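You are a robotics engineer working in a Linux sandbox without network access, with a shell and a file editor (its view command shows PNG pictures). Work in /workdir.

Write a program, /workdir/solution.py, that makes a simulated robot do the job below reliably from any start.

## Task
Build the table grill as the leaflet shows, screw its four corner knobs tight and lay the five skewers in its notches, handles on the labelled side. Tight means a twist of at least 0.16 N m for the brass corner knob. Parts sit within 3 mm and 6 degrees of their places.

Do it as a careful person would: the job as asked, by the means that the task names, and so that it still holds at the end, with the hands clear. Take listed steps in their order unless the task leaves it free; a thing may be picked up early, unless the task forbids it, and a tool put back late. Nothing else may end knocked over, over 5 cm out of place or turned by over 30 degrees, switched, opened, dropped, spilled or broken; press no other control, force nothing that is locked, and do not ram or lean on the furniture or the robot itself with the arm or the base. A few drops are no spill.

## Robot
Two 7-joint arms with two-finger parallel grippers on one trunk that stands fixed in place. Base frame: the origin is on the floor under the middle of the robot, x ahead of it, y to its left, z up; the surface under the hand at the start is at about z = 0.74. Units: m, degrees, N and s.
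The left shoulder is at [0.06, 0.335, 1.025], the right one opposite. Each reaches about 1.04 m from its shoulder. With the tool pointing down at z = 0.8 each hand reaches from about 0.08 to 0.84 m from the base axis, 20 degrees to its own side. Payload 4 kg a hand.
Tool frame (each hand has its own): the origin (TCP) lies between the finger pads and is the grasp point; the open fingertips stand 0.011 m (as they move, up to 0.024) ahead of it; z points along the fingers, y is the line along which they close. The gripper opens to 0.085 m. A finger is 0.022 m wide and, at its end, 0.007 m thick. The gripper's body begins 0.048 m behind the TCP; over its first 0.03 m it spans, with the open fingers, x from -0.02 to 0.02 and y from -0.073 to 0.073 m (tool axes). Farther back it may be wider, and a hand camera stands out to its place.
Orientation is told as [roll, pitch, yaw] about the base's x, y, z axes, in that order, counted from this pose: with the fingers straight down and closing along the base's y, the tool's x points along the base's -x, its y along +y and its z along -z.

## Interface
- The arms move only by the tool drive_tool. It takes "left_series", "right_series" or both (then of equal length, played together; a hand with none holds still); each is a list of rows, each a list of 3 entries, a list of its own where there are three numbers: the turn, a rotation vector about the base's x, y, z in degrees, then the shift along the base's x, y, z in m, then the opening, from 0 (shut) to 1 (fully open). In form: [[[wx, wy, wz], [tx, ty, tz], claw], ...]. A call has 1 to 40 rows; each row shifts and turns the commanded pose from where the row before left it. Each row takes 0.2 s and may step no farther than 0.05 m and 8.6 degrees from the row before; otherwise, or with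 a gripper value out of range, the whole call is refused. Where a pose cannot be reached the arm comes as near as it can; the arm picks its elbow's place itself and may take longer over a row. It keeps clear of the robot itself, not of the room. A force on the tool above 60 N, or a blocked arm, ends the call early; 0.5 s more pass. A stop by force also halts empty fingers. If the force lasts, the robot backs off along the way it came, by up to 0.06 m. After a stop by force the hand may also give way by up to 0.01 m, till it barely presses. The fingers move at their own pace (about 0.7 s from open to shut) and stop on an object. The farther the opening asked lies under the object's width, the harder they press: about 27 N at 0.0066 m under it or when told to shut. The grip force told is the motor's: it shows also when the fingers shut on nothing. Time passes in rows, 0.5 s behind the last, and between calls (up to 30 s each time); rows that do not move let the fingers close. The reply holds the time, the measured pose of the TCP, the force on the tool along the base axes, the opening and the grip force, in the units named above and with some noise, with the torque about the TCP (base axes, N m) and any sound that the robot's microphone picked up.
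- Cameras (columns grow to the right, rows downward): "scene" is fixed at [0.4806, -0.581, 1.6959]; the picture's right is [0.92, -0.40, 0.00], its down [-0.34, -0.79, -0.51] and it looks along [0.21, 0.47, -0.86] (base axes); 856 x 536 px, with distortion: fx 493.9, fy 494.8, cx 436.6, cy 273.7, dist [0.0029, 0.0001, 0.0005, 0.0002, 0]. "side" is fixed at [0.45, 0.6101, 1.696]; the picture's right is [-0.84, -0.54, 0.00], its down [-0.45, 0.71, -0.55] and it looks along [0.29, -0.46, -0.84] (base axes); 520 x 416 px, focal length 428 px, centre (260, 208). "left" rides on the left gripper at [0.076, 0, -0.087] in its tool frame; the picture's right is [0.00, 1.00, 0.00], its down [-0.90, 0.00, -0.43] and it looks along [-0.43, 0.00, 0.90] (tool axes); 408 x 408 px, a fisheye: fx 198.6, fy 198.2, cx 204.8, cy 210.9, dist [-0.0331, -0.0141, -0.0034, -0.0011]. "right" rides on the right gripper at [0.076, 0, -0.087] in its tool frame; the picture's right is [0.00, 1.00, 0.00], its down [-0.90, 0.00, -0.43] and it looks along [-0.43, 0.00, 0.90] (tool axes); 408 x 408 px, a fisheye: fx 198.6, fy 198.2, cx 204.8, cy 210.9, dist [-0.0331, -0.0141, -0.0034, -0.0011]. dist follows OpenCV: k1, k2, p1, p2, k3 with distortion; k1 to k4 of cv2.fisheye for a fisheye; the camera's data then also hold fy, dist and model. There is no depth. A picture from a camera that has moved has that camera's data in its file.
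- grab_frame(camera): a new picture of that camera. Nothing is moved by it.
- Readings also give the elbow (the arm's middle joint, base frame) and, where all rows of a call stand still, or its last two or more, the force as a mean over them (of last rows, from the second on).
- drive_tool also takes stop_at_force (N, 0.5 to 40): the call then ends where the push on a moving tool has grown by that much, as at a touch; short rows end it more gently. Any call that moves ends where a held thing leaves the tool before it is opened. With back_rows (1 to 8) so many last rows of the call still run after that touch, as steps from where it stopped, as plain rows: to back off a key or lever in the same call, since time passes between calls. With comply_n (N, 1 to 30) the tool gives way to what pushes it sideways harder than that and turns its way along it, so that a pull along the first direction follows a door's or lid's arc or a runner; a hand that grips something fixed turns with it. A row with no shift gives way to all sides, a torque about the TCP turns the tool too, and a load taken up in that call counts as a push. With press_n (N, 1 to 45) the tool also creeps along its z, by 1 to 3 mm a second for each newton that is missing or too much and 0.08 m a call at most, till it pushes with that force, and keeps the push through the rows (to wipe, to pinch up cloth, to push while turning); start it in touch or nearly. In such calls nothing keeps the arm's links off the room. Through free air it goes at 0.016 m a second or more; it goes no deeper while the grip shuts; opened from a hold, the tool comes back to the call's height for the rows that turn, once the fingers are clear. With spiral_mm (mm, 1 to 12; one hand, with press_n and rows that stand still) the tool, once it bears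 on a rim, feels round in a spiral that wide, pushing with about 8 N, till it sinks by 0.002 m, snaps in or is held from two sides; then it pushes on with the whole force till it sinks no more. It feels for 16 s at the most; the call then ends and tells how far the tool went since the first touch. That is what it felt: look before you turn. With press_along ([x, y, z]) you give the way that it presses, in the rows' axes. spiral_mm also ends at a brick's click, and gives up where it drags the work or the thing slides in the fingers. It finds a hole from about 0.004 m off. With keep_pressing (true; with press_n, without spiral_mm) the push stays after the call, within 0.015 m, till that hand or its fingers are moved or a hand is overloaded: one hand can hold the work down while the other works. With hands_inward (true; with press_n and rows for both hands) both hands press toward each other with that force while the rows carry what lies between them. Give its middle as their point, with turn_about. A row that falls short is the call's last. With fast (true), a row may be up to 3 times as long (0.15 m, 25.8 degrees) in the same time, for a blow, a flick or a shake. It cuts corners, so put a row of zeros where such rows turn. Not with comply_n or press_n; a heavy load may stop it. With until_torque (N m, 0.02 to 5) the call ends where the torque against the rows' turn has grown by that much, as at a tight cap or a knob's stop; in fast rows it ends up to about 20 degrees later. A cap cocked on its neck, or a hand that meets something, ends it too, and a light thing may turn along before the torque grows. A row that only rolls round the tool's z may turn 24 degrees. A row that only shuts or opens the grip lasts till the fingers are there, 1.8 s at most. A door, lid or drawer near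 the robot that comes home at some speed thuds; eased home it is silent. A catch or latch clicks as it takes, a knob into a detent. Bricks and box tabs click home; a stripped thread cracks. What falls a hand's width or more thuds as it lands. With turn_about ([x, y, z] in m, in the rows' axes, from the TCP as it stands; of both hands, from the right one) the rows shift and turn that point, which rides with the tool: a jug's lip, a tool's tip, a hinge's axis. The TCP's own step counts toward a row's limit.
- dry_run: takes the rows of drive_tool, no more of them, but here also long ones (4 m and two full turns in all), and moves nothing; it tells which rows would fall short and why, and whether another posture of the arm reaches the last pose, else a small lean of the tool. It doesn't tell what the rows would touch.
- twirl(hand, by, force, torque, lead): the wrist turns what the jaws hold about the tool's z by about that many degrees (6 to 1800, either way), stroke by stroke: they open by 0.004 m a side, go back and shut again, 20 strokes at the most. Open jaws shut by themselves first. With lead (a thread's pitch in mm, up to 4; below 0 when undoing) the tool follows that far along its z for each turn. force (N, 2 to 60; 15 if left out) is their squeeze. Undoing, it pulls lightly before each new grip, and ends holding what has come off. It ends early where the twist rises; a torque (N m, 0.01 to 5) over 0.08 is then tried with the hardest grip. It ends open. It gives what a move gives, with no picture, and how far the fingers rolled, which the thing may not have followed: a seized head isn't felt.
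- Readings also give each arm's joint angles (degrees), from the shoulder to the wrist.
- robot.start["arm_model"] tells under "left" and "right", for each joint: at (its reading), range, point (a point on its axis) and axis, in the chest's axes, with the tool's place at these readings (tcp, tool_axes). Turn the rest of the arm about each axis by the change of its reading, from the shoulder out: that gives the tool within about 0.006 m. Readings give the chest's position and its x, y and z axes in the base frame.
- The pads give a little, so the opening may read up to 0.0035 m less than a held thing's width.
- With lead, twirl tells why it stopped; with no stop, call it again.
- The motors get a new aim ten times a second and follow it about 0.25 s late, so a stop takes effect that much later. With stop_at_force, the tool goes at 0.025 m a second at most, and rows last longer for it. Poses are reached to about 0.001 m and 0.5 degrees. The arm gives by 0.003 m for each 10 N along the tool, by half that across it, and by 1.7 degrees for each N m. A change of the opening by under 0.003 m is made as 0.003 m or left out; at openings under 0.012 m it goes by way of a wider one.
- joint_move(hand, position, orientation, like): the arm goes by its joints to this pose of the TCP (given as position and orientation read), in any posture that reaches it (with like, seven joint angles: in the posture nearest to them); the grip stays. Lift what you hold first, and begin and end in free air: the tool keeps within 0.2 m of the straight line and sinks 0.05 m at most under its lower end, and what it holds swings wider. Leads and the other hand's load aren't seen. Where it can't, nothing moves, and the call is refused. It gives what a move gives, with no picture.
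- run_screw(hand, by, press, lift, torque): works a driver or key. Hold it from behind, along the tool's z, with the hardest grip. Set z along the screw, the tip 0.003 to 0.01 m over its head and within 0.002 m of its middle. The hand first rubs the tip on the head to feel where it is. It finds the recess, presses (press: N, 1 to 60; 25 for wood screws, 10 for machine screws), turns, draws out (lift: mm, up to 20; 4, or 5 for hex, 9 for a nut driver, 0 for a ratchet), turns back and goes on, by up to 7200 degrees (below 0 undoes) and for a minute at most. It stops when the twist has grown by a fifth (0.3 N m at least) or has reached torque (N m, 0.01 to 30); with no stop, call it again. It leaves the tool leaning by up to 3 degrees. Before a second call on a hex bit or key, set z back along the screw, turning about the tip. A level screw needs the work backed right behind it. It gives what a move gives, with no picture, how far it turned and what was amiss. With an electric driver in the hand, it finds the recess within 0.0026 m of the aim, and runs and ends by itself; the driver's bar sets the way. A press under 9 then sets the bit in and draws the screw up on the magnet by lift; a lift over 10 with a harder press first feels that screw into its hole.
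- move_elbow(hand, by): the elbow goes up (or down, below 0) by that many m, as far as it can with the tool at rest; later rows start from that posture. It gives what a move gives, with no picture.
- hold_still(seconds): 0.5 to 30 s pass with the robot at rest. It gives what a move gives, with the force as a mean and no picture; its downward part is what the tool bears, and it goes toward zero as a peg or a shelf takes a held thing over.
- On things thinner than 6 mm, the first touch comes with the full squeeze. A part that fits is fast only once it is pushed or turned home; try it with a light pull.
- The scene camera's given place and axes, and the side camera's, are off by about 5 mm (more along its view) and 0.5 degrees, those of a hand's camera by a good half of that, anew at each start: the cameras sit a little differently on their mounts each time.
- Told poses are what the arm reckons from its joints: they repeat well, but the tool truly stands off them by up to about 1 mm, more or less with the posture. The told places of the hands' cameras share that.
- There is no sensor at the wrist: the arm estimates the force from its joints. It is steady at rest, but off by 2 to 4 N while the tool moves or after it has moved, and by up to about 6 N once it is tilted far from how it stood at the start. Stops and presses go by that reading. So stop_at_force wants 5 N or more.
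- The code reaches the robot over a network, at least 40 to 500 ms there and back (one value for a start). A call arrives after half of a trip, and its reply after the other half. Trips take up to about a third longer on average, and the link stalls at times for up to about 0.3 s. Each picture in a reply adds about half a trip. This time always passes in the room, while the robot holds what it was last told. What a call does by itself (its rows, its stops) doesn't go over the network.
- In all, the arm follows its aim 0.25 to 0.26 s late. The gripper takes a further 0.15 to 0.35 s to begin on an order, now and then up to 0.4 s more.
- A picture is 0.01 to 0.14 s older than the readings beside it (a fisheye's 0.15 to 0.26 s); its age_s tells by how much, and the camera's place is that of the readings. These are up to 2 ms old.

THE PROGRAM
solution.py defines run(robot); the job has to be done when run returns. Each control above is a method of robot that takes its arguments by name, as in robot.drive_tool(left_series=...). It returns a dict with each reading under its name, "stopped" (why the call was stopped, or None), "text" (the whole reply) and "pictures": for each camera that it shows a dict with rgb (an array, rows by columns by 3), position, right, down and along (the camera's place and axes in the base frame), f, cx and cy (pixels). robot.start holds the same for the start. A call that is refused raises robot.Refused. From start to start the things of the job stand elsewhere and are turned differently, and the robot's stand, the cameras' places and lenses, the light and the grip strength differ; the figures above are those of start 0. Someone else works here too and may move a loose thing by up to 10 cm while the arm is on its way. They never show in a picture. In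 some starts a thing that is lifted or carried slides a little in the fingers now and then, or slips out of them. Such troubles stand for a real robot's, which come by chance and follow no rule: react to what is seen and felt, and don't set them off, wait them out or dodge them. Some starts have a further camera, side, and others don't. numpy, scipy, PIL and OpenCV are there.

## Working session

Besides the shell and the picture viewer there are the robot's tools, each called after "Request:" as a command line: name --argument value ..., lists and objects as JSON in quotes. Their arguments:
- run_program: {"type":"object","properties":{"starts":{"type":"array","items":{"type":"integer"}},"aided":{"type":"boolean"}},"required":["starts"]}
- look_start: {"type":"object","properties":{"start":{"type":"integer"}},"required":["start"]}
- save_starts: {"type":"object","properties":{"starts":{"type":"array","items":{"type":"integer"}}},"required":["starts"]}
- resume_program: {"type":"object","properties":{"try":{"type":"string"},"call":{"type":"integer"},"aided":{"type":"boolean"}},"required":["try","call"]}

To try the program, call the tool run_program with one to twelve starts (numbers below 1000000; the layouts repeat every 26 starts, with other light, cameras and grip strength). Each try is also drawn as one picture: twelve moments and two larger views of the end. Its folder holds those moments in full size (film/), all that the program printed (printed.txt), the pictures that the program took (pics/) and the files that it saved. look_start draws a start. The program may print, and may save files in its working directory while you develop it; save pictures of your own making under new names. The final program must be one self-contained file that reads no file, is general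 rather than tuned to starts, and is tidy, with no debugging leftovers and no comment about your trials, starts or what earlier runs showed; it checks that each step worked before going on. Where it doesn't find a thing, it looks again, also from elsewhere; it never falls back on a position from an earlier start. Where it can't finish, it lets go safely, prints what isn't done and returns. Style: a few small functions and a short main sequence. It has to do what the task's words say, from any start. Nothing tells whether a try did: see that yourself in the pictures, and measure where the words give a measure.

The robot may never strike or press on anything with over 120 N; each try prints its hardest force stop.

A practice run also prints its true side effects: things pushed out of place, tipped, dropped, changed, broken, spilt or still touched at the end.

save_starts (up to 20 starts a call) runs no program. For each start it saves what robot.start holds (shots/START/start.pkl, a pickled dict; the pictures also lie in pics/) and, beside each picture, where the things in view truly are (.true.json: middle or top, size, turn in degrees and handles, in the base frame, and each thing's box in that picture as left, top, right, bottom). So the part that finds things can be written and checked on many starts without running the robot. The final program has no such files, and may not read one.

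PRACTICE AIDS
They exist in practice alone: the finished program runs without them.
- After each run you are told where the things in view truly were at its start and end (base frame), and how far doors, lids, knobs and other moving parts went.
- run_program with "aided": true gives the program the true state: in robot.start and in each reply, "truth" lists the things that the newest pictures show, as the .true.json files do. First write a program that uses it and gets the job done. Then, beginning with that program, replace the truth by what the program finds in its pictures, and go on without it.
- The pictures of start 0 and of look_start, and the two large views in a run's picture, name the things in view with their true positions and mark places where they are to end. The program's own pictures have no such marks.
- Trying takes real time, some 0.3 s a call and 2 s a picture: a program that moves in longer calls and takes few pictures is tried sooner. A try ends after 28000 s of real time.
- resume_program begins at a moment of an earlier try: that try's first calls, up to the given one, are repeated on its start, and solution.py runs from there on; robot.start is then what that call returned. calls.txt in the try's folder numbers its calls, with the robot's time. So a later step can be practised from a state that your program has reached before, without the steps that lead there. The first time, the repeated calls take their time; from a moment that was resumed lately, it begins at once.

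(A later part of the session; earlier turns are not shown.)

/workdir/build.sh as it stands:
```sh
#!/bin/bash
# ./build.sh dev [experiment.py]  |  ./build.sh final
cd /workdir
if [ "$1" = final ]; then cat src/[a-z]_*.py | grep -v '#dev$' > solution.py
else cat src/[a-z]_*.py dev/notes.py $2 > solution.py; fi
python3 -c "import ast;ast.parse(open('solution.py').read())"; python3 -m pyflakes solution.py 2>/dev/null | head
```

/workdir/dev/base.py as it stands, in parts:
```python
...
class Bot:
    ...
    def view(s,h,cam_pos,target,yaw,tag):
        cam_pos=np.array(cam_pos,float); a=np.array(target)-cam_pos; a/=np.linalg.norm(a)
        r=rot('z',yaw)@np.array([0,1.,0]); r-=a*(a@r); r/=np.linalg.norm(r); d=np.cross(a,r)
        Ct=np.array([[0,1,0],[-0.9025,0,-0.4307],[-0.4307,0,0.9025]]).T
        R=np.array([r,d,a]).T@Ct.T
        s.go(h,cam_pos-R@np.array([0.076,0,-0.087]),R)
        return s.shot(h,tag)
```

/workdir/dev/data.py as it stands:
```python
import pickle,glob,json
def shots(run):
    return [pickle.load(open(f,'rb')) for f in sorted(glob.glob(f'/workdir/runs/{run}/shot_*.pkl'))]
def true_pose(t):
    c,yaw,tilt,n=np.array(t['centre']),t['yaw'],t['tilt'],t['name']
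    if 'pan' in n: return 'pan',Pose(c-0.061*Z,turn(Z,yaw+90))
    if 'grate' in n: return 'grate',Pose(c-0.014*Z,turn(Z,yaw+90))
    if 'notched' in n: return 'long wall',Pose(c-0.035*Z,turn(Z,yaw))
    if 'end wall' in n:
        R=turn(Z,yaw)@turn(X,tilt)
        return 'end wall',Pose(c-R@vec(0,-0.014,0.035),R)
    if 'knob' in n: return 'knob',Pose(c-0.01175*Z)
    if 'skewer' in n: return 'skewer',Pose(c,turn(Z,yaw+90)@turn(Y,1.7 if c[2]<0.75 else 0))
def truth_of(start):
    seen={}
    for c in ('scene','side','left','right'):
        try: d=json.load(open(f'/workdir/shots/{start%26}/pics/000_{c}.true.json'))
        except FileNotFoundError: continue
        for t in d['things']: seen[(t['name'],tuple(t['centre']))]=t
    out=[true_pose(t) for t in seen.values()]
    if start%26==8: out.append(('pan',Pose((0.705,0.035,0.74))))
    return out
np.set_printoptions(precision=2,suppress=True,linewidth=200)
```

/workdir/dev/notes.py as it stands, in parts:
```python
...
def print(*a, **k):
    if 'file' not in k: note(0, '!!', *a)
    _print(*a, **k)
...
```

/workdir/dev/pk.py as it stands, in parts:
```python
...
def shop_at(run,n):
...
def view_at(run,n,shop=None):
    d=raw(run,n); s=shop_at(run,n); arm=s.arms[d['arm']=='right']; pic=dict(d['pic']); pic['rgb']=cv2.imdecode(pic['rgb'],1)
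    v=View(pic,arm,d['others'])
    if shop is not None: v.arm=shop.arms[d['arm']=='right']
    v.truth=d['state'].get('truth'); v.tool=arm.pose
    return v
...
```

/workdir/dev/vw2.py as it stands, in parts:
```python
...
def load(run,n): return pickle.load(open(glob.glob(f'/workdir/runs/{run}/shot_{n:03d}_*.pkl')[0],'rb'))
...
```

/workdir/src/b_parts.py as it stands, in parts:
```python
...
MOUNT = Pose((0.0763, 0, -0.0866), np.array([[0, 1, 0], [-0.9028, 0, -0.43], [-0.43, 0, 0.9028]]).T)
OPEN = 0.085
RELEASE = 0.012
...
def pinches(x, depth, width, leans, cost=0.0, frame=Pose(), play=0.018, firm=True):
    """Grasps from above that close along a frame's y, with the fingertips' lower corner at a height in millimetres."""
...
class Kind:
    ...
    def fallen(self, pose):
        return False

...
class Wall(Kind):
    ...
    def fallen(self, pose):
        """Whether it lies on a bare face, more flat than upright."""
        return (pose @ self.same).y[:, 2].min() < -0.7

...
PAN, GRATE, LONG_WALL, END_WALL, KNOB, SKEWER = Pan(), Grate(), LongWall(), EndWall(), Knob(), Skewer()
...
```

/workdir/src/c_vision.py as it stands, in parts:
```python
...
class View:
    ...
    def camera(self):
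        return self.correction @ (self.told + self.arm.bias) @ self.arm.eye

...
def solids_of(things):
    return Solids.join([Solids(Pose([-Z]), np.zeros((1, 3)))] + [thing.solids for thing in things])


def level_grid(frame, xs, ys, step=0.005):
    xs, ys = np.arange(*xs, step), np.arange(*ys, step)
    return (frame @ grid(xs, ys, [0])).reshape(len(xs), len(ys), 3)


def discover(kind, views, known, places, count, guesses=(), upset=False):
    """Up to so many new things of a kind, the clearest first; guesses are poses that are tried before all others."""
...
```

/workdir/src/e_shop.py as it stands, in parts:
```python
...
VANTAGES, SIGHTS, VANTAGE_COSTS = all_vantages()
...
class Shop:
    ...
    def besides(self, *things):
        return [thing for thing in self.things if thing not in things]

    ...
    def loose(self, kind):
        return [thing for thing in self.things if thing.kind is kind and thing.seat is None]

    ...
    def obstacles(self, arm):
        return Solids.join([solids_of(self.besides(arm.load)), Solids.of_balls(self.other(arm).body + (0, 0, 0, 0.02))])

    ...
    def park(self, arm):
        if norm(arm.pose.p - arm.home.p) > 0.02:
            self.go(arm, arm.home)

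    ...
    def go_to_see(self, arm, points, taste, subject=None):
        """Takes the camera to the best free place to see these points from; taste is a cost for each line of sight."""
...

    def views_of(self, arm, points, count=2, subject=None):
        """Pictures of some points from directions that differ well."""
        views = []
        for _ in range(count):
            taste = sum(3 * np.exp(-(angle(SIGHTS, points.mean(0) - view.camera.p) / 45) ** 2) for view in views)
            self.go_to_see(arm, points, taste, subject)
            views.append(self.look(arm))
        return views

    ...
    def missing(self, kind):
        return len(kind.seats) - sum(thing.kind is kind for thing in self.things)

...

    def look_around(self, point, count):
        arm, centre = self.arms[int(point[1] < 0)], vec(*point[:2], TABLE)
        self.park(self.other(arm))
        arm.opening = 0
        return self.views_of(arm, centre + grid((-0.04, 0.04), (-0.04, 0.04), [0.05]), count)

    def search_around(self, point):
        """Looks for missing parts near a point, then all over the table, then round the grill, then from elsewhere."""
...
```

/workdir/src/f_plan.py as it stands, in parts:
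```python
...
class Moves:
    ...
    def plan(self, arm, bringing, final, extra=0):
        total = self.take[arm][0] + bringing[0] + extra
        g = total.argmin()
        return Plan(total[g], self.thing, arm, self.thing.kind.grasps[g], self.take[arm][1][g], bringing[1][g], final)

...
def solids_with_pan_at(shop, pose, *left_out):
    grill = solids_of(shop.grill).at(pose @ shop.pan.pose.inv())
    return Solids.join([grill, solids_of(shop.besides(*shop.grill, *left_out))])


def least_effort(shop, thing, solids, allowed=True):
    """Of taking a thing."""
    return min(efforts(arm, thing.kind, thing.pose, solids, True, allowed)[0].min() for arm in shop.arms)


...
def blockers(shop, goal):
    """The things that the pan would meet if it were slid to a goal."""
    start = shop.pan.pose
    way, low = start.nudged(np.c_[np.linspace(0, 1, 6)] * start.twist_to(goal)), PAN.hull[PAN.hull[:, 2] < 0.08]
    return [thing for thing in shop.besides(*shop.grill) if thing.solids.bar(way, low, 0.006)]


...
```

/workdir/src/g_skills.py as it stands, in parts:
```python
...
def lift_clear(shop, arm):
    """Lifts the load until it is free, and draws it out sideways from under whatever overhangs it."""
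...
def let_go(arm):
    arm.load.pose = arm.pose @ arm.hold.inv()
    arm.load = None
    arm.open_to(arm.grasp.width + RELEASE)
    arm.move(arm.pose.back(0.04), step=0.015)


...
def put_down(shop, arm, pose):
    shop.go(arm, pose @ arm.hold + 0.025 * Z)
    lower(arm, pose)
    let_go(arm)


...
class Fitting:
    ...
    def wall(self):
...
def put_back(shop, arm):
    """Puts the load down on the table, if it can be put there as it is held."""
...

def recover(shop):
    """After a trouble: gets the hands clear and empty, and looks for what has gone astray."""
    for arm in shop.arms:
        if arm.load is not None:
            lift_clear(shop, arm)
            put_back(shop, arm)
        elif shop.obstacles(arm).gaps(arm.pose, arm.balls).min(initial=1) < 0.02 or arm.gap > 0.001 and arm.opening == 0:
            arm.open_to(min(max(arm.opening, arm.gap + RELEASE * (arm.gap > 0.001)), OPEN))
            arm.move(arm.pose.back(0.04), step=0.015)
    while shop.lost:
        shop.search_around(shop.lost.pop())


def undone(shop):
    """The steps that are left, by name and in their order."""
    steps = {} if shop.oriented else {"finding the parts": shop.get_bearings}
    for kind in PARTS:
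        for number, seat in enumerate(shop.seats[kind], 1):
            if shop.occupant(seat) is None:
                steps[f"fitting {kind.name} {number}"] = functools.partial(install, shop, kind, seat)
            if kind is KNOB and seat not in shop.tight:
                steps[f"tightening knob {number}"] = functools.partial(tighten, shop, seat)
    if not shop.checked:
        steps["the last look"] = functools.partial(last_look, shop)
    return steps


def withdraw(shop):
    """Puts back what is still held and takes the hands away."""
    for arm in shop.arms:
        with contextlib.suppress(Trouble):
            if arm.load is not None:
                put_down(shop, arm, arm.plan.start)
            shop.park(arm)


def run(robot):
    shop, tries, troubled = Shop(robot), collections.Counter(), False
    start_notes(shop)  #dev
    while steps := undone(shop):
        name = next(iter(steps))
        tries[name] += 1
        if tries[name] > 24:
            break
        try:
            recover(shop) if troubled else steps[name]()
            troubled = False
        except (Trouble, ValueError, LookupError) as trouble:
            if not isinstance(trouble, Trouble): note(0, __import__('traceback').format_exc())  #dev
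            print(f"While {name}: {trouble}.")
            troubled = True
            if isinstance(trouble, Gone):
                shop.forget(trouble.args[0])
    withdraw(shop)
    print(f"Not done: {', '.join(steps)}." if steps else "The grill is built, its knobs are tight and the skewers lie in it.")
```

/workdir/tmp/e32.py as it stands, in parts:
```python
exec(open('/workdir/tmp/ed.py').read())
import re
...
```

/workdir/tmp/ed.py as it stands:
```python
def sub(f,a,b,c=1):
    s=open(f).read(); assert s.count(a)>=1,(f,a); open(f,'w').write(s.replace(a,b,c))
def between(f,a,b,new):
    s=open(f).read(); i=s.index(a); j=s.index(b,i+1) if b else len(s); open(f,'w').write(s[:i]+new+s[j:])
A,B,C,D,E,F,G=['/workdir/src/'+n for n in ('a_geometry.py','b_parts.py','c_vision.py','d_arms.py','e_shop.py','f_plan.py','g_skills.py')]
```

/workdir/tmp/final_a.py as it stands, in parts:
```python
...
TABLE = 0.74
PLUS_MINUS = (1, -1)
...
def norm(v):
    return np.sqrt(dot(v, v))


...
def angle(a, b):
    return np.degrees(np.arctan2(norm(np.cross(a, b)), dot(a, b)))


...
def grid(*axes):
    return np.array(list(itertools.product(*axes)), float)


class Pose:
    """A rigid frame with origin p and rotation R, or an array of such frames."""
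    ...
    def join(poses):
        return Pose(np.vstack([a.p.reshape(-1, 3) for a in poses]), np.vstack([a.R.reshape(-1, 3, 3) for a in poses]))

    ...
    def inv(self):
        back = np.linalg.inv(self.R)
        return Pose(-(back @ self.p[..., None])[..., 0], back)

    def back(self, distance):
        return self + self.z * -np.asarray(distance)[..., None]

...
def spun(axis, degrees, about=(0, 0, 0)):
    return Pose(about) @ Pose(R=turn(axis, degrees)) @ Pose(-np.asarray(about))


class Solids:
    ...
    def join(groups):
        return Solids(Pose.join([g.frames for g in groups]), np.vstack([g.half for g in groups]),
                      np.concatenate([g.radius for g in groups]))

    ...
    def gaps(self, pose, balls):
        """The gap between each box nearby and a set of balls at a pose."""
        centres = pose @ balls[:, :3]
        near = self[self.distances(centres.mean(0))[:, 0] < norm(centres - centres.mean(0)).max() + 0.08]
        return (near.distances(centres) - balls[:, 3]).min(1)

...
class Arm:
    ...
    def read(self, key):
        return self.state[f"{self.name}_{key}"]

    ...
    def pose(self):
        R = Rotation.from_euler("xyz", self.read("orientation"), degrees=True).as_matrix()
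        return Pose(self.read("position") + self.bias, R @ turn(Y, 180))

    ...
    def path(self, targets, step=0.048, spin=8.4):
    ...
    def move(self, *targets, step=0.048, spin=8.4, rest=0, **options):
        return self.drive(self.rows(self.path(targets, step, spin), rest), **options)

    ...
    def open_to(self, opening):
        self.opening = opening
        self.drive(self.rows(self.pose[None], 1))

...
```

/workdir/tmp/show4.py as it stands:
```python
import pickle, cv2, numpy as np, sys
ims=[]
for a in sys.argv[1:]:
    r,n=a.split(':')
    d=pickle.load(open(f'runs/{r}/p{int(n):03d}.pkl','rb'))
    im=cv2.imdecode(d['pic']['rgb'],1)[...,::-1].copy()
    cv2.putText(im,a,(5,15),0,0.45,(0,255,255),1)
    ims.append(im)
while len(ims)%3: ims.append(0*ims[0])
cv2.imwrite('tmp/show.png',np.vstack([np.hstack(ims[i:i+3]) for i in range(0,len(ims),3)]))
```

```bash
cd /workdir && ls runs/031_start132 | grep -v pkl; grep -n "67 N" -B7 -A1 runs/031_start132/calls.txt | cut -c1-330; python3 - <<'EOF'
import pickle, numpy as np
np.set_printoptions(precision=3, suppress=True, linewidth=200)
for n in (71,72,73,74):
    d=pickle.load(open(f'runs/031_start132/p{n:03d}.pkl','rb')); s=d['state']
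    print(n, d['arm'], s['time'], *[(k, np.array(s[k])) for k in ('left_position','left_orientation','left_joint angles','left_elbow','right_position','right_elbow','right_finger_gap')])
EOF
python3 tmp/show4.py 031_start132:71 031_start132:72 031_start132:73
```

```text
calls.txt
film
film.png
log.txt
pics
printed.txt
solution.py
71 right 500.8 ('left_position', array([0.457, 0.508, 0.997])) ('left_orientation', array([ -0.4,  -0.2, 179.9])) ('left_joint angles', array([-36.7,  21. , -17.9,  91.1,   7.3,  69.1,  17.4])) ('left_elbow', array([0.176, 0.423, 1.418])) ('right_position', array([0.619, 0.181, 0.855])) ('right_elbow', array([0.145, 0.034, 1.218])) ('right_finger_gap', array(0.04))
72 left 525.0 ('left_position', array([0.643, 0.237, 0.875])) ('left_orientation', array([ 17.1,   1.2, 151.8])) ('left_joint angles', array([-10.3,  54.3, -26.5,  59.7,   5.1,  74.5,  19.9])) ('left_elbow', array([0.393, 0.396, 1.273])) ('right_position', array([ 0.461, -0.509,  1.   ])) ('right_elbow', array([ 0.227, -0.325,  1.411])) ('right_finger_gap', array(0.))
73 left 528.1 ('left_position', array([0.561, 0.159, 0.83 ])) ('left_orientation', array([-23. , -11.8, 130. ])) ('left_joint angles', array([27.7, 46.2, -9.4, 86.2, 38. , 59.4, -5.3])) ('left_elbow', array([0.331, 0.194, 1.317])) ('right_position', array([ 0.461, -0.509,  1.   ])) ('right_elbow', array([ 0.227, -0.325,  1.411])) ('right_finger_gap', array(0.))
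74 left 535.2 ('left_position', array([0.635, 0.23 , 0.862])) ('left_orientation', array([ 19.9,  10.4, 153.6])) ('left_joint angles', array([-21. ,  53.3, -39.2,  73.6,   9.6,  58.6,  18.9])) ('left_elbow', array([0.371, 0.456, 1.279])) ('right_position', array([ 0.462, -0.51 ,  1.   ])) ('right_elbow', array([ 0.227, -0.325,  1.411])) ('right_finger_gap', array(0.))
```

View /workdir/tmp/show.png

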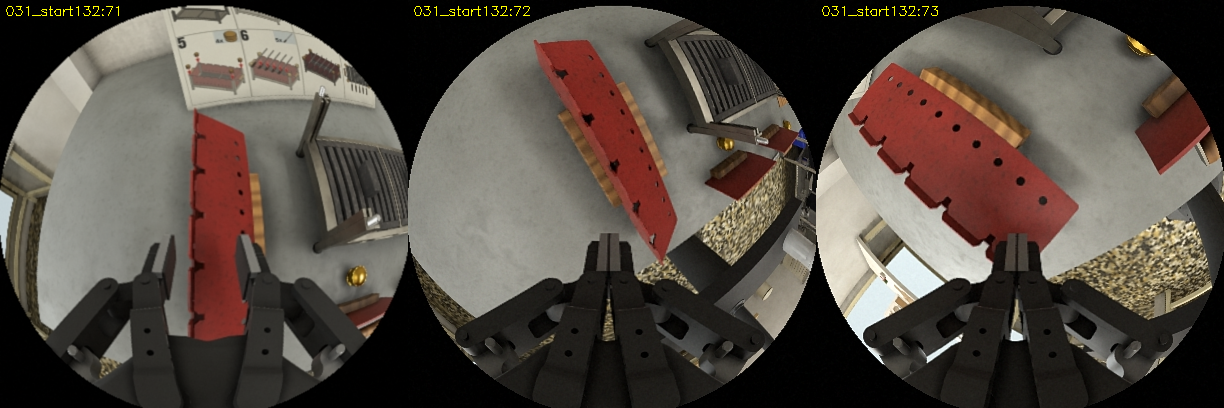

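```bash
cd /workdir && cat > tmp/e33.py <<'EOF'
exec(open('/workdir/tmp/ed.py').read())
sub(E, '''    def views_of(self, arm, points, count=2, subject=None):
        """Pictures of some points from directions that differ well."""
        views = []
        for _ in range(count):
            taste = sum(3 * np.exp(-(angle(SIGHTS, points.mean(0) - view.camera.p) / 45) ** 2) for view in views)
            self.go_to_see(arm, points, taste, subject)
''', '''    def views_of(self, arm, points, count=2, subject=None, taste=0):
        """Pictures of some points from directions that differ well."""
        views = []
        for _ in range(count):
            alike = sum(3 * np.exp(-(angle(SIGHTS, points.mean(0) - view.camera.p) / 45) ** 2) for view in views)
            self.go_to_see(arm, points, taste + alike, subject)
''')
sub(E, '''    def look_around(self, point, count):
''', '''    def look_around(self, point, count):
        """Pictures of a place on the table, from high enough to pass over whatever may lie there."""
''')
sub(E, "(-0.04, 0.04), [0.05]), count)", "(-0.04, 0.04), [0.05]), count, taste=6 * (VANTAGES.p[:, 2] < 0.08))")
between(G, 'def recover(', 'def undone(', '''def back_off(shop, arm):
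    """Opens and draws back a hand without a load, if it is close by something or shut on it."""
    if shop.obstacles(arm).gaps(arm.pose, arm.balls).min(initial=1) < 0.02 or arm.gap > 0.001 and arm.opening == 0:
        arm.open_to(min(max(arm.opening, arm.gap + RELEASE * (arm.gap > 0.001)), OPEN))
        arm.move(arm.pose.back(0.04), step=0.015)


def recover(shop):
    """After a trouble: gets the hands clear and empty, and looks for what has gone astray."""
    for arm in shop.arms:
        if arm.load is None:
            back_off(shop, arm)
        else:
            lift_clear(shop, arm)
            put_back(shop, arm)
    while shop.lost:
        shop.search_around(shop.lost.pop())


''')
between(G, 'def withdraw(', 'def run(', '''def withdraw(shop):
    """Puts back what is still held, or else lowers it onto what lies below, and takes the hands away."""
    for arm in shop.arms:
        with contextlib.suppress(Trouble):
            if arm.load is not None:
                put_down(shop, arm, arm.plan.start)
        with contextlib.suppress(Trouble):
            if arm.load is not None:
                arm.move(arm.pose + (TABLE - arm.pose.p[2]) * Z, step=0.005, stop_at_force=6)
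                let_go(arm)
            back_off(shop, arm)
        with contextlib.suppress(Trouble):
            shop.park(arm)


''')
EOF
python3 tmp/e33.py && ./build.sh dev && python3 dev/fake.py 0,22 | tail -8; cat > tmp/w8.py <<'EOF'
import sys; sys.path.insert(0,'/workdir/dev')
from pk import *
z=VANTAGES.p[:,2]; dip=90-angle(SIGHTS,-Z); d=norm((VANTAGES@MOUNT).p)
for dd in (0.18,0.23,0.29):
    print(dd,[ (di, '%.2f'%(z[(abs(d-dd)<0.01)&(abs(dip-di)<1)]>=0.08).mean()) for di in (35,52,70)])
EOF
python3 tmp/w8.py; cat dev/fake.py | head -60
```

```text
0 ok t1333 c44 relays 0 slides 0 maxcost 7.5
22 ok t1429 c73 relays 3 slides 0 maxcost 7.6
0.18 [(35, '0.33'), (52, '0.50'), (70, '0.58')]
0.23 [(35, '0.50'), (52, '0.75'), (70, '1.00')]
0.29 [(35, '0.71'), (52, '1.00'), (70, '1.00')]
"""Kinematic stand-in for the robot: tests planning and flow on the true layouts."""
import sys; sys.path.insert(0,'/workdir/dev')
from pk import *
import pk
exec(open('/workdir/dev/data.py').read())
import json,traceback
class Fake:
    class Refused(Exception): pass
    def __init__(s,start,truth):
        s.start={k:v for k,v in pickle.load(open(f'/workdir/shots/{start%26}/start.pkl','rb')).items() if k not in('pictures','arm_model','truth')}
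        s.state=dict(s.start); s.start['chest position']=s.state['chest position']=np.array(s.start['chest position'])
        s.arms={n:Arm(s,s.state,n) for n in('left','right')}; s.true=truth; s.held={}; s.hits={}; s.turn=collections.Counter(); s.hook=None
        for a in s.arms.values(): s.put(a,a.pose)
    def put(s,a,pose):
        n=a.name; s.state[n+'_position']=np.array(pose.p); s.state[n+'_orientation']=Rotation.from_matrix(pose.R@turn(Y,180)).as_euler('xyz',degrees=True)
        reach,bend,roll,twist,_=a.posture(pose); s.state[n+'_joint angles']=[0,0,0,0,0,0,a.side*float(twist)]
        way=unit(pose.back(WRIST).p-a.shoulder); hinge=unit(np.cross(Z+0.2*a.side*Y,way)); L=min(reach,0.734); ah=(UPPER_ARM**2-FOREARM**2+L*L)/(2*L)
        s.state[n+'_elbow']=a.shoulder+ah*way+np.sqrt(max(UPPER_ARM**2-ah*ah,0))*np.cross(way,hinge)
        if n in s.held:
            t,h=s.held[n]; new=pose@h.inv()
            if t.kind is PAN:
                if n=='left':
                    step=levelled(new)@t.pose.inv()
                    for o in s.true:
                        if o is t or o.seat: o.pose=step@o.pose
            elif not t.seat: t.pose=new
        return reach,bend
    def check(s,a):
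        mine=s.held.get(a.name,(None,))[0]; pose=a.pose; balls=hand_balls(round(a.gap,3))
        for t in s.true:
            if t is mine or (mine is not None and mine.kind is PAN and t.seat): continue
            g=t.solids.gaps(pose,balls).min(initial=1)
            if g<-0.0025 and not(t.kind is KNOB and norm(t.middle-pose.p)<0.02): s.hit('hand',a,t,g)
            if mine is not None and not mine.seat and t.kind is not BENCH and not(mine.kind is KNOB and t.kind is PAN):
                g=t.solids.gaps(mine.pose,mine.kind.hull).min(initial=1)
                if g<-0.0046: s.hit(mine.kind.name,a,t,g)
        o=s.arms['right' if a.name=='left' else 'left']; g=Solids.of_balls(o.body).gaps(Pose(),a.body).min(initial=1)
        if g<0.0: s.hit('arm',a,Thing(PAN,Pose()),g)
    def hit(s,what,a,t,g):
        k=(what,a.name,t.kind.name,int(s.state['time']//30)*30); s.hits[k]=min(s.hits.get(k,0),round(float(g)*1000,1)); note(1,'HIT',k,'%.1f'%(g*1000),(a.pose.p*1000).round(),(t.middle*1000).round(),[f.name for f in traceback.extract_stack() if f.filename[-11:-9] in('g_',) or 'g_skills' in f.filename][-3:])
    def grip(s,a,opening):
        n=a.name
        if opening>0:
            if n in s.held: s.release(s.held.pop(n)[0])
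            s.state[n+'_finger_gap']=opening; return
        if n in s.held or a.gap==0: return
        s.state[n+'_finger_gap']=0.0
        for t in s.true:
            if t.kind is PAN:
                if min(norm(t.pose.inv()@a.pose.p-(-0.0618,y,0.108)) for y in(-.127,.127))<0.004: s.held[n]=(t,t.pose.inv()@a.pose); s.state[n+'_finger_gap']=0.0156
            elif t.kind in PARTS and norm(t.middle-a.pose.p)<0.2:
                tw=((t.pose@t.kind.same)[:,None]@t.kind.picks); tw=Pose.join([tw]).twist_to(a.pose)
                d=norm(tw*((1,1,1,.3,.3,.3) if not(t.kind is KNOB and t.seat) else (1,1,.3,0,0,0))); i,g=divmod(d.argmin(),len(t.kind.grasps))
                if d.min()<6:
                    gr=t.kind.grasps[g]; s.state[n+'_finger_gap']=gr.width
                    if not(t.kind is KNOB and t.seat): t.seat=None; s.held[n]=(t,t.kind.same[i]@gr.hold)
                    else: s.held[n]=(t,Pose())
                    return
    def release(s,t):
        pan=[o for o in s.true if o.kind is PAN][0]
```

```bash
cd /workdir && for s in 131 134; do grep -v "travel\|merits\|shut in\|long wall 0\.\|long wall 1\." runs/031_start$s/log.txt | cut -c1-170 | grep -A12 "STAGED" | head -16; echo; done; grep -n "def pinches" -A32 src/b_parts.py; cat dev/x31.py; grep -n "class Bench" -A22 src/b_parts.py
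```

```text
 259 c121 p35 STAGED DROP long wall 1 [671. 194. 921.]
 260 c121 p35 !! While fitting long wall 1: the long wall has slipped from the hand.
 274 c125 p38   found long wall [666. 154. 754.] err [ 0.7 -0.5  0.5] yaw -0.3 tilt 105.5/105.0
 274 c127 p38 !! While fitting long wall 1: there is no way to move the long wall.
 291 c132 p41   found long wall [666. 153. 754.] err [ 1.1 -0.5  0.6] yaw -0.4 tilt 105.7/105.0
 291 c134 p41 !! While fitting long wall 1: there is no way to move the long wall.
 308 c138 p44   found long wall [666. 153. 753.] err [ 0.9 -0.8  0.5] yaw -0.4 tilt 105.7/105.0
 308 c140 p44 !! While fitting long wall 1: there is no way to move the long wall.
 325 c144 p47   found long wall [666. 153. 754.] err [ 1.  -0.7  0.8] yaw -0.4 tilt 105.7/105.0
 325 c146 p47 plan long wall right 4.7 True [671. 247. 778.] lean 44 slant 0 
 342 c148 p49   refined 0.91 0.91 long wall [671. 247. 788.] err [ 1.1 -0.3 10. ] yaw -0.0 tilt 2.1/0.0
 342 c148 p49 plan long wall right 4.7 True [671. 247. 788.] lean 44 slant 0 
 348 c150 p50   refined 0.90 1.06 long wall [671. 247. 791.] err [ 0.7 -0.3 12.7] yaw -0.0 tilt 2.3/0.0

 251 c117 p36 STAGED DROP long wall 2 [670. 246. 958.]
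 252 c117 p36 !! While fitting long wall 1: the long wall has slipped from the hand.
 261 c122 p39   found long wall [663. 209. 753.] err [-0.3 -0.1 -0.1] yaw -0.2 tilt 111.2/110.0
 261 c123 p39 !! While fitting long wall 1: there is no way to move the long wall.
 275 c128 p42   found long wall [663. 209. 753.] err [ 0.2  0.1 -0. ] yaw -0.2 tilt 111.1/110.0
 275 c128 p42 !! While fitting long wall 1: there is no way to move the long wall.
 288 c133 p45   found long wall [663. 209. 753.] err [0.1 0.2 0.1] yaw -0.1 tilt 111.1/110.0
 288 c134 p45 !! While fitting long wall 1: there is no way to move the long wall.
 304 c139 p48   found long wall [663. 210. 753.] err [-0.3  0.5  0.1] yaw -0.2 tilt 111.1/110.0
 304 c141 p48 plan long wall left 7.4 True [670. 297. 777.] lean 44 slant 0 
 316 c142 p50   refined 0.97 1.09 long wall [670. 297. 779.] err [ 0.1 -0.4  0.6] yaw -0.1 tilt 0.1/0.0
 316 c143 p50 plan long wall left 7.5 True [670. 297. 779.] lean 44 slant 0 
 324 c145 p51   refined 0.97 0.95 long wall [670. 297. 779.] err [ 0.2 -0.2  0.7] yaw -0.1 tilt 0.1/0.0

48:def pinches(x, depth, width, leans, cost=0.0, frame=Pose(), play=0.018, firm=True):
49-    """Grasps from above that close along a frame's y, with the fingertips' lower corner at a height in millimetres."""
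50-    grasps = []
51-    for lean, side, flip in grid(leans, PLUS_MINUS, PLUS_MINUS)[2 * (leans[0] == 0):]:
52-        z = vec(side * sin(lean), 0, -cos(lean))
53-        tip = vec(x + 6 * z[0], 0, depth + 11 * sin(lean)) * MM
54-        hold = frame @ tool_frame(tip - z * tip_reach(width), z, flip * Y)
55-        grasps.append(Grasp(hold, hold, width, width + play, cost + (lean / 35) ** 2, firm))
56-    return grasps
57-
58-
59-def slanted_pinches(grasps, slants, depth=0.014):
60-    """The same for a plate's top edge with the fingers at a slant to the plate, which swings into line in them."""
61-    slanted = []
62-    for grasp, slant in itertools.product(grasps, slants):
63-        swing, room = spun(X, slant, 0.07 * Z), depth * np.tan(np.radians(slant))
64-        pick = swing @ grasp.hold + swing.y * -room / 2
65-        slanted.append(grasp._replace(pick=pick, opening=round(abs(room) + 0.016, 3), cost=grasp.cost + (slant / 50) ** 2))
66-    return slanted
67-
68-
69-# ---------------------------------------------------------------- the parts
70-
71-# Red minus green, green minus blue and brightness, with the table as white: the mean and the spread of each.
72-COLOURS = {
73-    "table": ((0.00, -0.01, 0.95), (0.025, 0.025, 0.17)),
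74-    "steel": ((0.05, 0.07, 0.80), (0.025, 0.025, 0.30)),
75-    "iron": ((0.02, -0.01, 0.48), (0.030, 0.030, 0.17)),
76-    "red": ((0.58, 0.03, 0.50), (0.110, 0.045, 0.30)),
77-    "wood": ((0.22, 0.20, 0.80), (0.050, 0.050, 0.25)),
78-    "handle": ((0.18, 0.06, 0.50), (0.050, 0.040, 0.14)),
79-    "brass": ((0.16, 0.42, 0.90), (0.090, 0.085, 0.40)),
80-}
EX = dict(rng=None, carries=collections.Counter(), plan={}, due=None, group=None, last=0)
def undone(shop, old=undone):
    now = shop.arms[0].state['time']
    if EX['rng'] is None:
        seed = int(shop.arms[0].robot.start['pictures']['left']['rgb'].astype(np.int64).sum())
        rng = EX['rng'] = np.random.default_rng(seed)
        EX['group'] = 'walls' if rng.random() < 0.66 else 'skewers'
        EX['plan'] = {LONG_WALL: [1 + rng.integers(2)], END_WALL: [2]} if EX['group'] == 'walls' else {SKEWER: [1, 3, 5]}
        shop.seats[KNOB] = []
        if EX['group'] == 'walls': shop.seats[SKEWER] = []; shop.checked = True
        note(0, 'STAGE', EX['group'], {k.name: v for k, v in EX['plan'].items()})
    if now > max(EX['last'] + 600, 1000) or now > 2200:
        print('TIME LIMIT', list(old(shop))); return {}
    return old(shop)
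def shut_in(shop, kind, old=shut_in):
    return (t for t in old(shop, kind) if shop.seats[t.kind])
def pick(shop, plan, views, old=pick):
    EX['due'] = None
    old(shop, plan, views)
    kind = plan.thing.kind
    EX['carries'][kind] += 1
    if EX['carries'][kind] in EX['plan'].get(kind, ()):
        EX['last'] = plan.arm.state['time']
        if kind is END_WALL:
            arm, thing = plan.arm, plan.thing
            lift_clear(shop, arm)
            for _ in range(3000):
                pose = Pose((EX['rng'].uniform(0.56, 0.8), EX['rng'].uniform(-0.5, 0.5), TABLE + 0.004), turn(Z, EX['rng'].uniform(0, 360)))
                flat, pose = pose @ spun(X, -90), pose @ spun(X, -35)
                if shop.clutter(thing).gaps(flat, kind.hull).min(initial=1) > 0.006 and arm.strain(pose @ arm.hold) < 2 and solids_of(shop.besides(thing)).gaps(pose @ arm.hold, hand_balls(0.04)).min(initial=1) > 0.01:
                    shop.go(arm, pose @ arm.hold + 0.03 * Z); arm.move(pose @ arm.hold, step=0.01)
                    let_go(arm); arm.open_to(0)
                    note(0, 'STAGED DROP', kind.name, (thing.middle * 1000).round())
                    raise Slip(thing)
        else:
            EX['due'] = int(EX['rng'].integers(9, 15) if kind is LONG_WALL else EX['rng'].integers(8, 24))
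def drive(self, rows, old=Arm.drive, **options):
    if self.load is not None and EX['due'] is not None and self.opening == 0:
        if len(rows) > EX['due'] or options:
            n, thing, EX['due'] = 0 if options else EX['due'], self.load, None
            self.opening = min(self.gap + 0.012, OPEN)
            old(self, rows[:n] + [[r[0], r[1], self.opening / OPEN] for r in rows[n:n + 2]])
            thing.pose, self.load = self.pose @ self.hold.inv(), None
            note(0, 'STAGED DROP', thing.kind.name, n, (thing.middle * 1000).round())
            self.open_to(0)
            raise Slip(thing)
        EX['due'] -= len(rows)
    return old(self, rows, **options)
Arm.drive = drive
397:class Bench(Kind):
398-    """The table with the stands, the racks and the skewer board that are fixed to it."""
399-    name = "bench"
400-    wood = [(span(12, -150), span(40, 80 * s), (0, 19)) for s in PLUS_MINUS]
401-    wood += [(span(60, -35), span(12, y), (0, 19)) for y in (210, 262)] + [((-115, 105), (-405, -195), (0, 3))]
402-    wood += [(span(6, x), (-405, -195), (0, 18)) for x in (-50, 70)]
403-    boxes = [((-235, 465), span(610), (-50, 0))] + wood
404-    patches = [row for box in wood[:5] for row in box_patches(box, "wood", 14) if row[5] > 0]
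405-    loose, colour, spread = False, "wood", (10, 10, 0, 0, 0, 1)
406-
407-
408-class Leaflet(Kind):
409-    """Its y runs up its face from the middle of its lower edge."""
410-    name = "leaflet"
411-    boxes = [(span(210), (0, 320), (-300, 0))]
412-    patches = [(x + u, y + v, 0, 0, 0, 500, LAYER["dark"]) for x, y in ((51, 62), (153, 68), (-153, 195), (51, 210))
413-               for u, v in grid((-25, 0, 25), (-9, 9))]
414-    lines = [row for y in (0, 143) for row in strokes((-210, y, 0), (210, y, 0), 15)] + [
415-        row for x in (-210, -102, 0, 102, 210) for row in strokes((x, 0, 0), (x, 143, 0), 15)]
416-    line_width = 15
417-    loose, colour = False, "dark"
418-    mimics, cover = ("handle", "iron", "red", "brass"), grid(range(-190, 191, 20), range(40, 280, 20), [0], [16])
419-    upright = Pose(R=turn(Z, -90) @ turn(X, 60))
```

```bash
cd /workdir && cat > tmp/w9.py <<'EOF'
import sys,re; sys.path.insert(0,'/workdir/dev')
from pk import *
import pk
def with_xs(xs, leans=(0,8)):
    k = LONG_WALL
    base = [g for g in k.grasps if g.firm]
    k.grasps = base + [g for x, side in grid(xs, PLUS_MINUS) for g in pinches(x, -1.8, 0.07, leans, 2 + abs(x) / 30, spun(X, 90 * side) + 0.035 * Z, 0.01, False)]
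    k.picks, k.holds = (Pose.join([g[i] for g in k.grasps]) for i in (0, 1)); k.firm = np.array([g.firm for g in k.grasps])
cases = (('031_start131',39),('031_start134',40),('029_start78',59),('029_start91',64),('029_start91',79),('029_start86',102),('029_start83',45),('031_start130',40))
for run,n in cases:
    for m in range(n, n+6):
        shop=shop_at(run,m); walls=[t for t in shop.loose(LONG_WALL) if LONG_WALL.fallen(t.pose)]
        if walls: break
    if not walls: print('no wall',run,n); continue
    shop.pan_home=shop.pan_goal=shop.pan.pose; wall=walls[0]; wall.tries=1
    rel = shop.bench.pose.inv() @ wall.pose
    print(run,m,'mid in bench',(shop.bench.pose.inv()@wall.middle*1000).round(),'z',rel.z.round(2),'pan',(shop.bench.pose.inv()@shop.pan.pose.p*1000).round())
    for xs in ((0,-20,20),(-50,50),(-80,80),(-105,105)):
        with_xs(xs, (0,8,16))
        res=[]
        for shift in (0*X, -0.03*Y, -0.06*Y):
            res.append(least_effort(shop, wall, solids_with_pan_at(shop, shop.pan.pose+shift, wall)))
        solids = solids_of(shop.besides(wall, *shop.grill, *[t for t in shop.loose(LONG_WALL)]))
        res.append(least_effort(shop, wall, solids))
        res.append(least_effort(shop, wall, solids_of([])))
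        print('   ',xs,np.round(res,1))
EOF
python3 tmp/w9.py; python3 tmp/show4.py 031_start131:39 031_start134:40 031_start134:41
```

```text
no wall 031_start131 39
no wall 031_start134 40
029_start78 59 mid in bench [-37. 326.   1.] z [ 0.  1. -0.] pan [-0.  0.  0.]
    (0, -20, 20) [4.3 4.3 4.3 4.3 0.8]
    (-50, 50) [4.9 4.9 4.9 4.9 0.8]
    (-80, 80) [4.6 4.6 4.6 4.6 0.8]
    (-105, 105) [4.8 4.8 4.8 4.8 0.8]
029_start91 64 mid in bench [-34. 302.  13.] z [ 0.   0.9 -0.3] pan [-0. -1.  0.]
    (0, -20, 20) [4.8 4.8 4.8 4.8 1. ]
    (-50, 50) [5.5 5.5 5.5 5.5 1. ]
    (-80, 80) [5.8 5.8 5.8 5.8 1. ]
    (-105, 105) [6.1 6.1 6.1 6.1 1. ]
no wall 029_start91 79
029_start86 102 mid in bench [-96.  97.  29.] z [-1.  -0.2 -0.1] pan [21.  0.  0.]
    (0, -20, 20) [1.5 2.2 1.5 1.4 1.1]
    (-50, 50) [2.5 2.5 2.5 1.9 1.2]
    (-80, 80) [2.5 2.5 2.5 2.4 1.2]
    (-105, 105) [3.2 3.2 3.2 2.8 1.2]
029_start83 45 mid in bench [-26. 240.   4.] z [-0.  -0.9  0.5] pan [-1.  1.  0.]
    (0, -20, 20) [inf inf inf inf 0.3]
    (-50, 50) [inf inf inf inf 0.3]
    (-80, 80) [inf inf inf inf 0.3]
    (-105, 105) [inf inf inf inf 0.3]
no wall 031_start130 40
```

View /workdir/tmp/show.png

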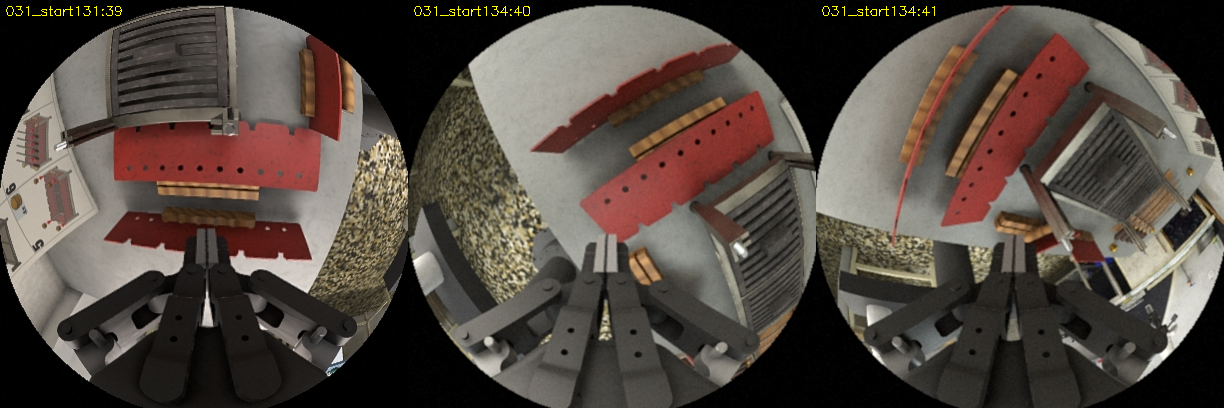

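```bash
cd /workdir && cat > tmp/w9.py <<'EOF'
import sys,re; sys.path.insert(0,'/workdir/dev')
from pk import *
import pk
def with_xs(xs, leans=(0,8)):
    k = LONG_WALL
    base = [g for g in k.grasps if g.firm]
    k.grasps = base + [g for x, side in grid(xs, PLUS_MINUS) for g in pinches(x, -1.8, 0.07, leans, 2 + abs(x) / 30, spun(X, 90 * side) + 0.035 * Z, 0.01, False)]
    k.picks, k.holds = (Pose.join([g[i] for g in k.grasps]) for i in (0, 1)); k.firm = np.array([g.firm for g in k.grasps])
def scene(run, n):
    shop=shop_at(run,n); shop.pan_home=shop.pan_goal=shop.pan.pose; shop.started=True
    views=[view_at(run,m,shop) for m in (n-2,n-1,n)]
    shop.former_tries[LONG_WALL]=1
    if shop.missing(LONG_WALL):
        shop.things += discover(LONG_WALL, views, shop.things, level_grid(Pose((0.66,0.2,TABLE)), (-0.15, 0.15), (-0.15, 0.15), 0.004), 1, (), True)
    return shop, [t for t in shop.loose(LONG_WALL) if abs(t.pose.z[2])<0.9][0]
if __name__=='__main__':
  for run,n in (('031_start131',41),('031_start134',42),('031_start130',38),('031_start132',76)):
    try: shop,wall=scene(run,n)
    except Exception as e: print(run,e); continue
    wall.tries=1
    rel = shop.bench.pose.inv() @ wall.pose
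    print(run,n,'mid in bench',(shop.bench.pose.inv()@wall.middle*1000).round(),'z',rel.z.round(2),'pan',(shop.bench.pose.inv()@shop.pan.pose.p*1000).round())
    print('   blockers', [[t.kind.name for t in blockers(shop, shop.pan.pose + s)] for s in (-0.03*Y,-0.06*Y,-0.09*Y, 0.06*X)])
    for xs in ((0,-20,20),(-50,50),(-80,80),(-105,105)):
        with_xs(xs, (0,8,16))
        res=[]
        for shift in (0*X, -0.03*Y, -0.06*Y, -0.09*Y, 0.06*X):
            res.append(least_effort(shop, wall, solids_with_pan_at(shop, shop.pan.pose+shift, wall)))
        solids = solids_of(shop.besides(wall, *shop.grill, *[t for t in shop.loose(LONG_WALL)]))
        res.append(least_effort(shop, wall, solids))
        res.append(least_effort(shop, wall, solids_of([])))
        print('   ',xs,np.round(res,1))
EOF
python3 tmp/w9.py
```

```text
031_start131 41 mid in bench [-39. 170.  14.] z [-0.  -1.  -0.3] pan [ 0. -0.  0.]
   blockers [[], ['bench'], ['bench', 'skewer'], []]
    (0, -20, 20) [inf inf 3.3 2.6 3.9 2.6 0.8]
    (-50, 50) [4.7 3.6 3.5 3.4 3.5 3.4 0.8]
    (-80, 80) [8.2 4.1 3.8 3.7 4.7 3.7 0.8]
    (-105, 105) [inf inf 6.6 4.  inf 4.  0.8]
031_start134 42 mid in bench [-41. 174.  13.] z [ 0.  -0.9 -0.4] pan [ 1. -1.  0.]
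   blockers [['knob'], ['bench', 'knob'], ['bench', 'knob', 'skewer'], []]
    (0, -20, 20) [inf inf inf inf inf inf  1.]
    (-50, 50) [inf inf inf inf inf inf 1.1]
    (-80, 80) [inf inf inf inf inf inf 1.1]
    (-105, 105) [inf inf inf inf inf inf 1.1]
031_start130 list index out of range
031_start132 76 mid in bench [-37. 236.  43.] z [0.  0.8 0.7] pan [0. 0. 0.]
   blockers [['skewer'], ['bench', 'skewer'], ['bench', 'skewer'], []]
    (0, -20, 20) [0.1 0.1 0.1 0.1 0.1 0.1 0. ]
    (-50, 50) [0.1 0.1 0.1 0.1 0.1 0.1 0. ]
    (-80, 80) [0.1 0.1 0.1 0.1 0.1 0.1 0. ]
    (-105, 105) [0.1 0.1 0.1 0.1 0.1 0.1 0. ]
```

```bash
cd /workdir && sed -n 1,47p src/b_parts.py; sed -n 95,210p src/a_geometry.py
```

```text
# ---------------------------------------------------------------- the hand

MOUNT = Pose((0.0763, 0, -0.0866), np.array([[0, 1, 0], [-0.9028, 0, -0.43], [-0.43, 0, 0.9028]]).T)
OPEN = 0.085
RELEASE = 0.012
IN_PADS = vec(1, 0, 1, 0, 1, 0)     # the twists that keep a thing flat on the pads


def tip_reach(gap):
    """How far the fingertips stand ahead of the TCP at this opening."""
    return np.sqrt(0.0575 ** 2 - (gap / 2 - 0.0055) ** 2) - 0.033


@functools.lru_cache(None)
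def hand_balls(gap):
    """Rows of x, y, z and radius in the tool frame that fill the fingers, the wrist and the camera."""
    g, tip = gap / 2, tip_reach(gap)
    bend = np.arctan2(tip + 0.033, g - 0.0055) - 0.992
    knee = vec(0.0306 + 0.0317 * np.cos(bend), -0.0835 + 0.0317 * np.sin(bend))
    heel, joint, root = vec(g + 0.0257, tip - 0.051), vec(g + 0.0077, tip - 0.0445), vec(0.0132, -0.0775)
    finger = [(x, g + 0.004, tip - z, 0.004) for x in (-0.0075, 0, 0.0075) for z in (0.004, 0.010, 0.017)]
    finger += [(x, g + 0.007, tip - 0.028, 0.007) for x in (-0.005, 0.005)]
    finger += [(x, *(heel + t * (knee - heel)), 0.009) for x in (-0.006, 0.006) for t in (0, 0.33, 0.67, 1)]
    finger += [(x, *(joint + t * (root - joint)), 0.008) for x in (-0.012, 0, 0.012) for t in (0, 0.25, 0.5, 0.75)]
    finger += [(0, 0.035, -0.088, 0.018)]
    wrist = [(0, 0, -0.103, 0.038), (0, 0, -0.125, 0.04)] + [(0, 0, -z, 0.048) for z in np.arange(0.16, 0.33, 0.03)]
    camera = [(0.05, 0, -0.115, 0.016), (0.08, 0, -0.097, 0.022), (-0.045, 0, -0.11, 0.02), (-0.035, 0, -0.093, 0.017)]
    camera += [(0.06, y, -0.16, 0.028) for y in (-0.025, 0, 0.025)]
    return np.array(finger + [(x, -y, z, r) for x, y, z, r in finger] + wrist + camera)


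def finger_balls(gap):
    """The part of the hand that its own camera sees."""
    balls = hand_balls(round(gap, 3))
    return balls[(balls[:, 0] < 0.04) & (balls[:, 2] > -0.11)]


def tool_frame(p, z, y):
    return Pose(p, np.stack([np.cross(y, z), y, z], -1))


# The tool's pose on a part before and after the fingers shut; only with a firm grasp is a part put into the grill.
Grasp = collections.namedtuple("Grasp", "pick hold width opening cost firm")



def grid(*axes):
    return np.array(list(itertools.product(*axes)), float)


class Pose:
    """A rigid frame with origin p and rotation R, or an array of such frames."""

    def __init__(self, p=(0, 0, 0), R=np.eye(3)):
        p, R = np.asarray(p, float), np.asarray(R, float)
        shape = np.broadcast_shapes(p.shape[:-1], R.shape[:-2])
        self.p, self.R = np.broadcast_to(p, shape + (3,)), np.broadcast_to(R, shape + (3, 3))
        self.x, self.y, self.z = np.moveaxis(self.R, -1, 0)

    @staticmethod
    def join(poses):
        return Pose(np.vstack([a.p.reshape(-1, 3) for a in poses]), np.vstack([a.R.reshape(-1, 3, 3) for a in poses]))

    def __len__(self):
        return len(self.p)

    def __getitem__(self, index):
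        return Pose(self.p[index], self.R[index])

    def __matmul__(self, other):
        if isinstance(other, Pose):
            return Pose(self.p + (self.R @ other.p[..., None])[..., 0], self.R @ other.R)
        other = np.asarray(other)
        return other @ np.swapaxes(self.R, -1, -2) + (self.p if other.ndim == 1 else self.p[..., None, :])

    def __iter__(self):
        return (self[i] for i in range(len(self)))

    def __add__(self, shift):
        return Pose(self.p + shift, self.R)

    def inv(self):
        back = np.linalg.inv(self.R)
        return Pose(-(back @ self.p[..., None])[..., 0], back)

    def back(self, distance):
        return self + self.z * -np.asarray(distance)[..., None]

    def nudged(self, twist):
        """Shifted and turned along its own axes by a vector of three millimetres and three degrees."""
        return self @ Pose(twist[..., :3] * MM, turn(twist[..., 3:]))

    def twist_to(self, other):
        step = self.inv() @ other
        return np.concatenate([step.p / MM, rotvec(step.R)], axis=-1)


def twists_about(frame):
    """The unit twists along a frame's axes, as twists along the axes in which the frame is given."""
    return Pose().twist_to(frame.nudged(0.01 * np.eye(6)) @ frame.inv()) * 100


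def spun(axis, degrees, about=(0, 0, 0)):
    return Pose(about) @ Pose(R=turn(axis, degrees)) @ Pose(-np.asarray(about))


class Solids:
    """Boxes, given by their frames and half sizes, and rounded off by a radius; a ball is a box of no size."""

    def __init__(self, frames, half, radius=0.0):
        self.frames, self.half, self.radius = frames, half, np.broadcast_to(radius, len(half))

    @staticmethod
    def drawn(ranges):
        """From rows of x, y and z ranges in millimetres."""
        ranges = np.array(ranges, float) * MM
        return Solids(Pose(ranges.mean(2)), np.ptp(ranges, axis=2) / 2)

    @staticmethod
    def of_balls(balls):
        return Solids(Pose(balls[:, :3]), 0 * balls[:, :3], balls[:, 3])

    @staticmethod
    def join(groups):
        return Solids(Pose.join([g.frames for g in groups]), np.vstack([g.half for g in groups]),
                      np.concatenate([g.radius for g in groups]))

    def __getitem__(self, index):
        return Solids(self.frames[index], self.half[index], self.radius[index])

    def at(self, pose):
        return Solids(pose @ self.frames, self.half, self.radius)

    def local(self, points):
        return (np.reshape(points, (1, -1, 3)) - self.frames.p[:, None]) @ self.frames.R

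    def distances(self, points):
        excess = np.abs(self.local(points)) - self.half[:, None]
        return norm(np.maximum(excess, 0)) + np.minimum(excess.max(-1), 0) - self.radius[:, None]

    def gaps(self, pose, balls):
        """The gap between each box nearby and a set of balls at a pose."""
        centres = pose @ balls[:, :3]
        near = self[self.distances(centres.mean(0))[:, 0] < norm(centres - centres.mean(0)).max() + 0.08]
        return (near.distances(centres) - balls[:, 3]).min(1)

    def clearance(self, poses, balls):
        return np.array([self.gaps(pose, balls).min(initial=0.05) for pose in poses])

    def bar(self, poses, balls, margin):
        """Whether balls that move through these poses get nearer to a box than a margin, and than they began."""
        gaps = np.array([(self.distances(pose @ balls[:, :3]) - balls[:, 3]).min(1) for pose in poses])
        return (gaps < np.minimum(gaps[0], margin) - 0.0005).any()

    def hide(self, points, eye):
        """Which points are out of sight from the eye."""
        start = self.local(points)
        way = self.local(eye) - start + 1e-12
        reach = (self.half + 0.8 * self.radius[:, None] - 1e-5)[:, None] / np.abs(way)
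        enter, leave = (-start / way - reach).max(-1), (-start / way + reach).min(-1)
        return ((leave > np.maximum(enter, 0)) & (enter < 1)).any(0)
```

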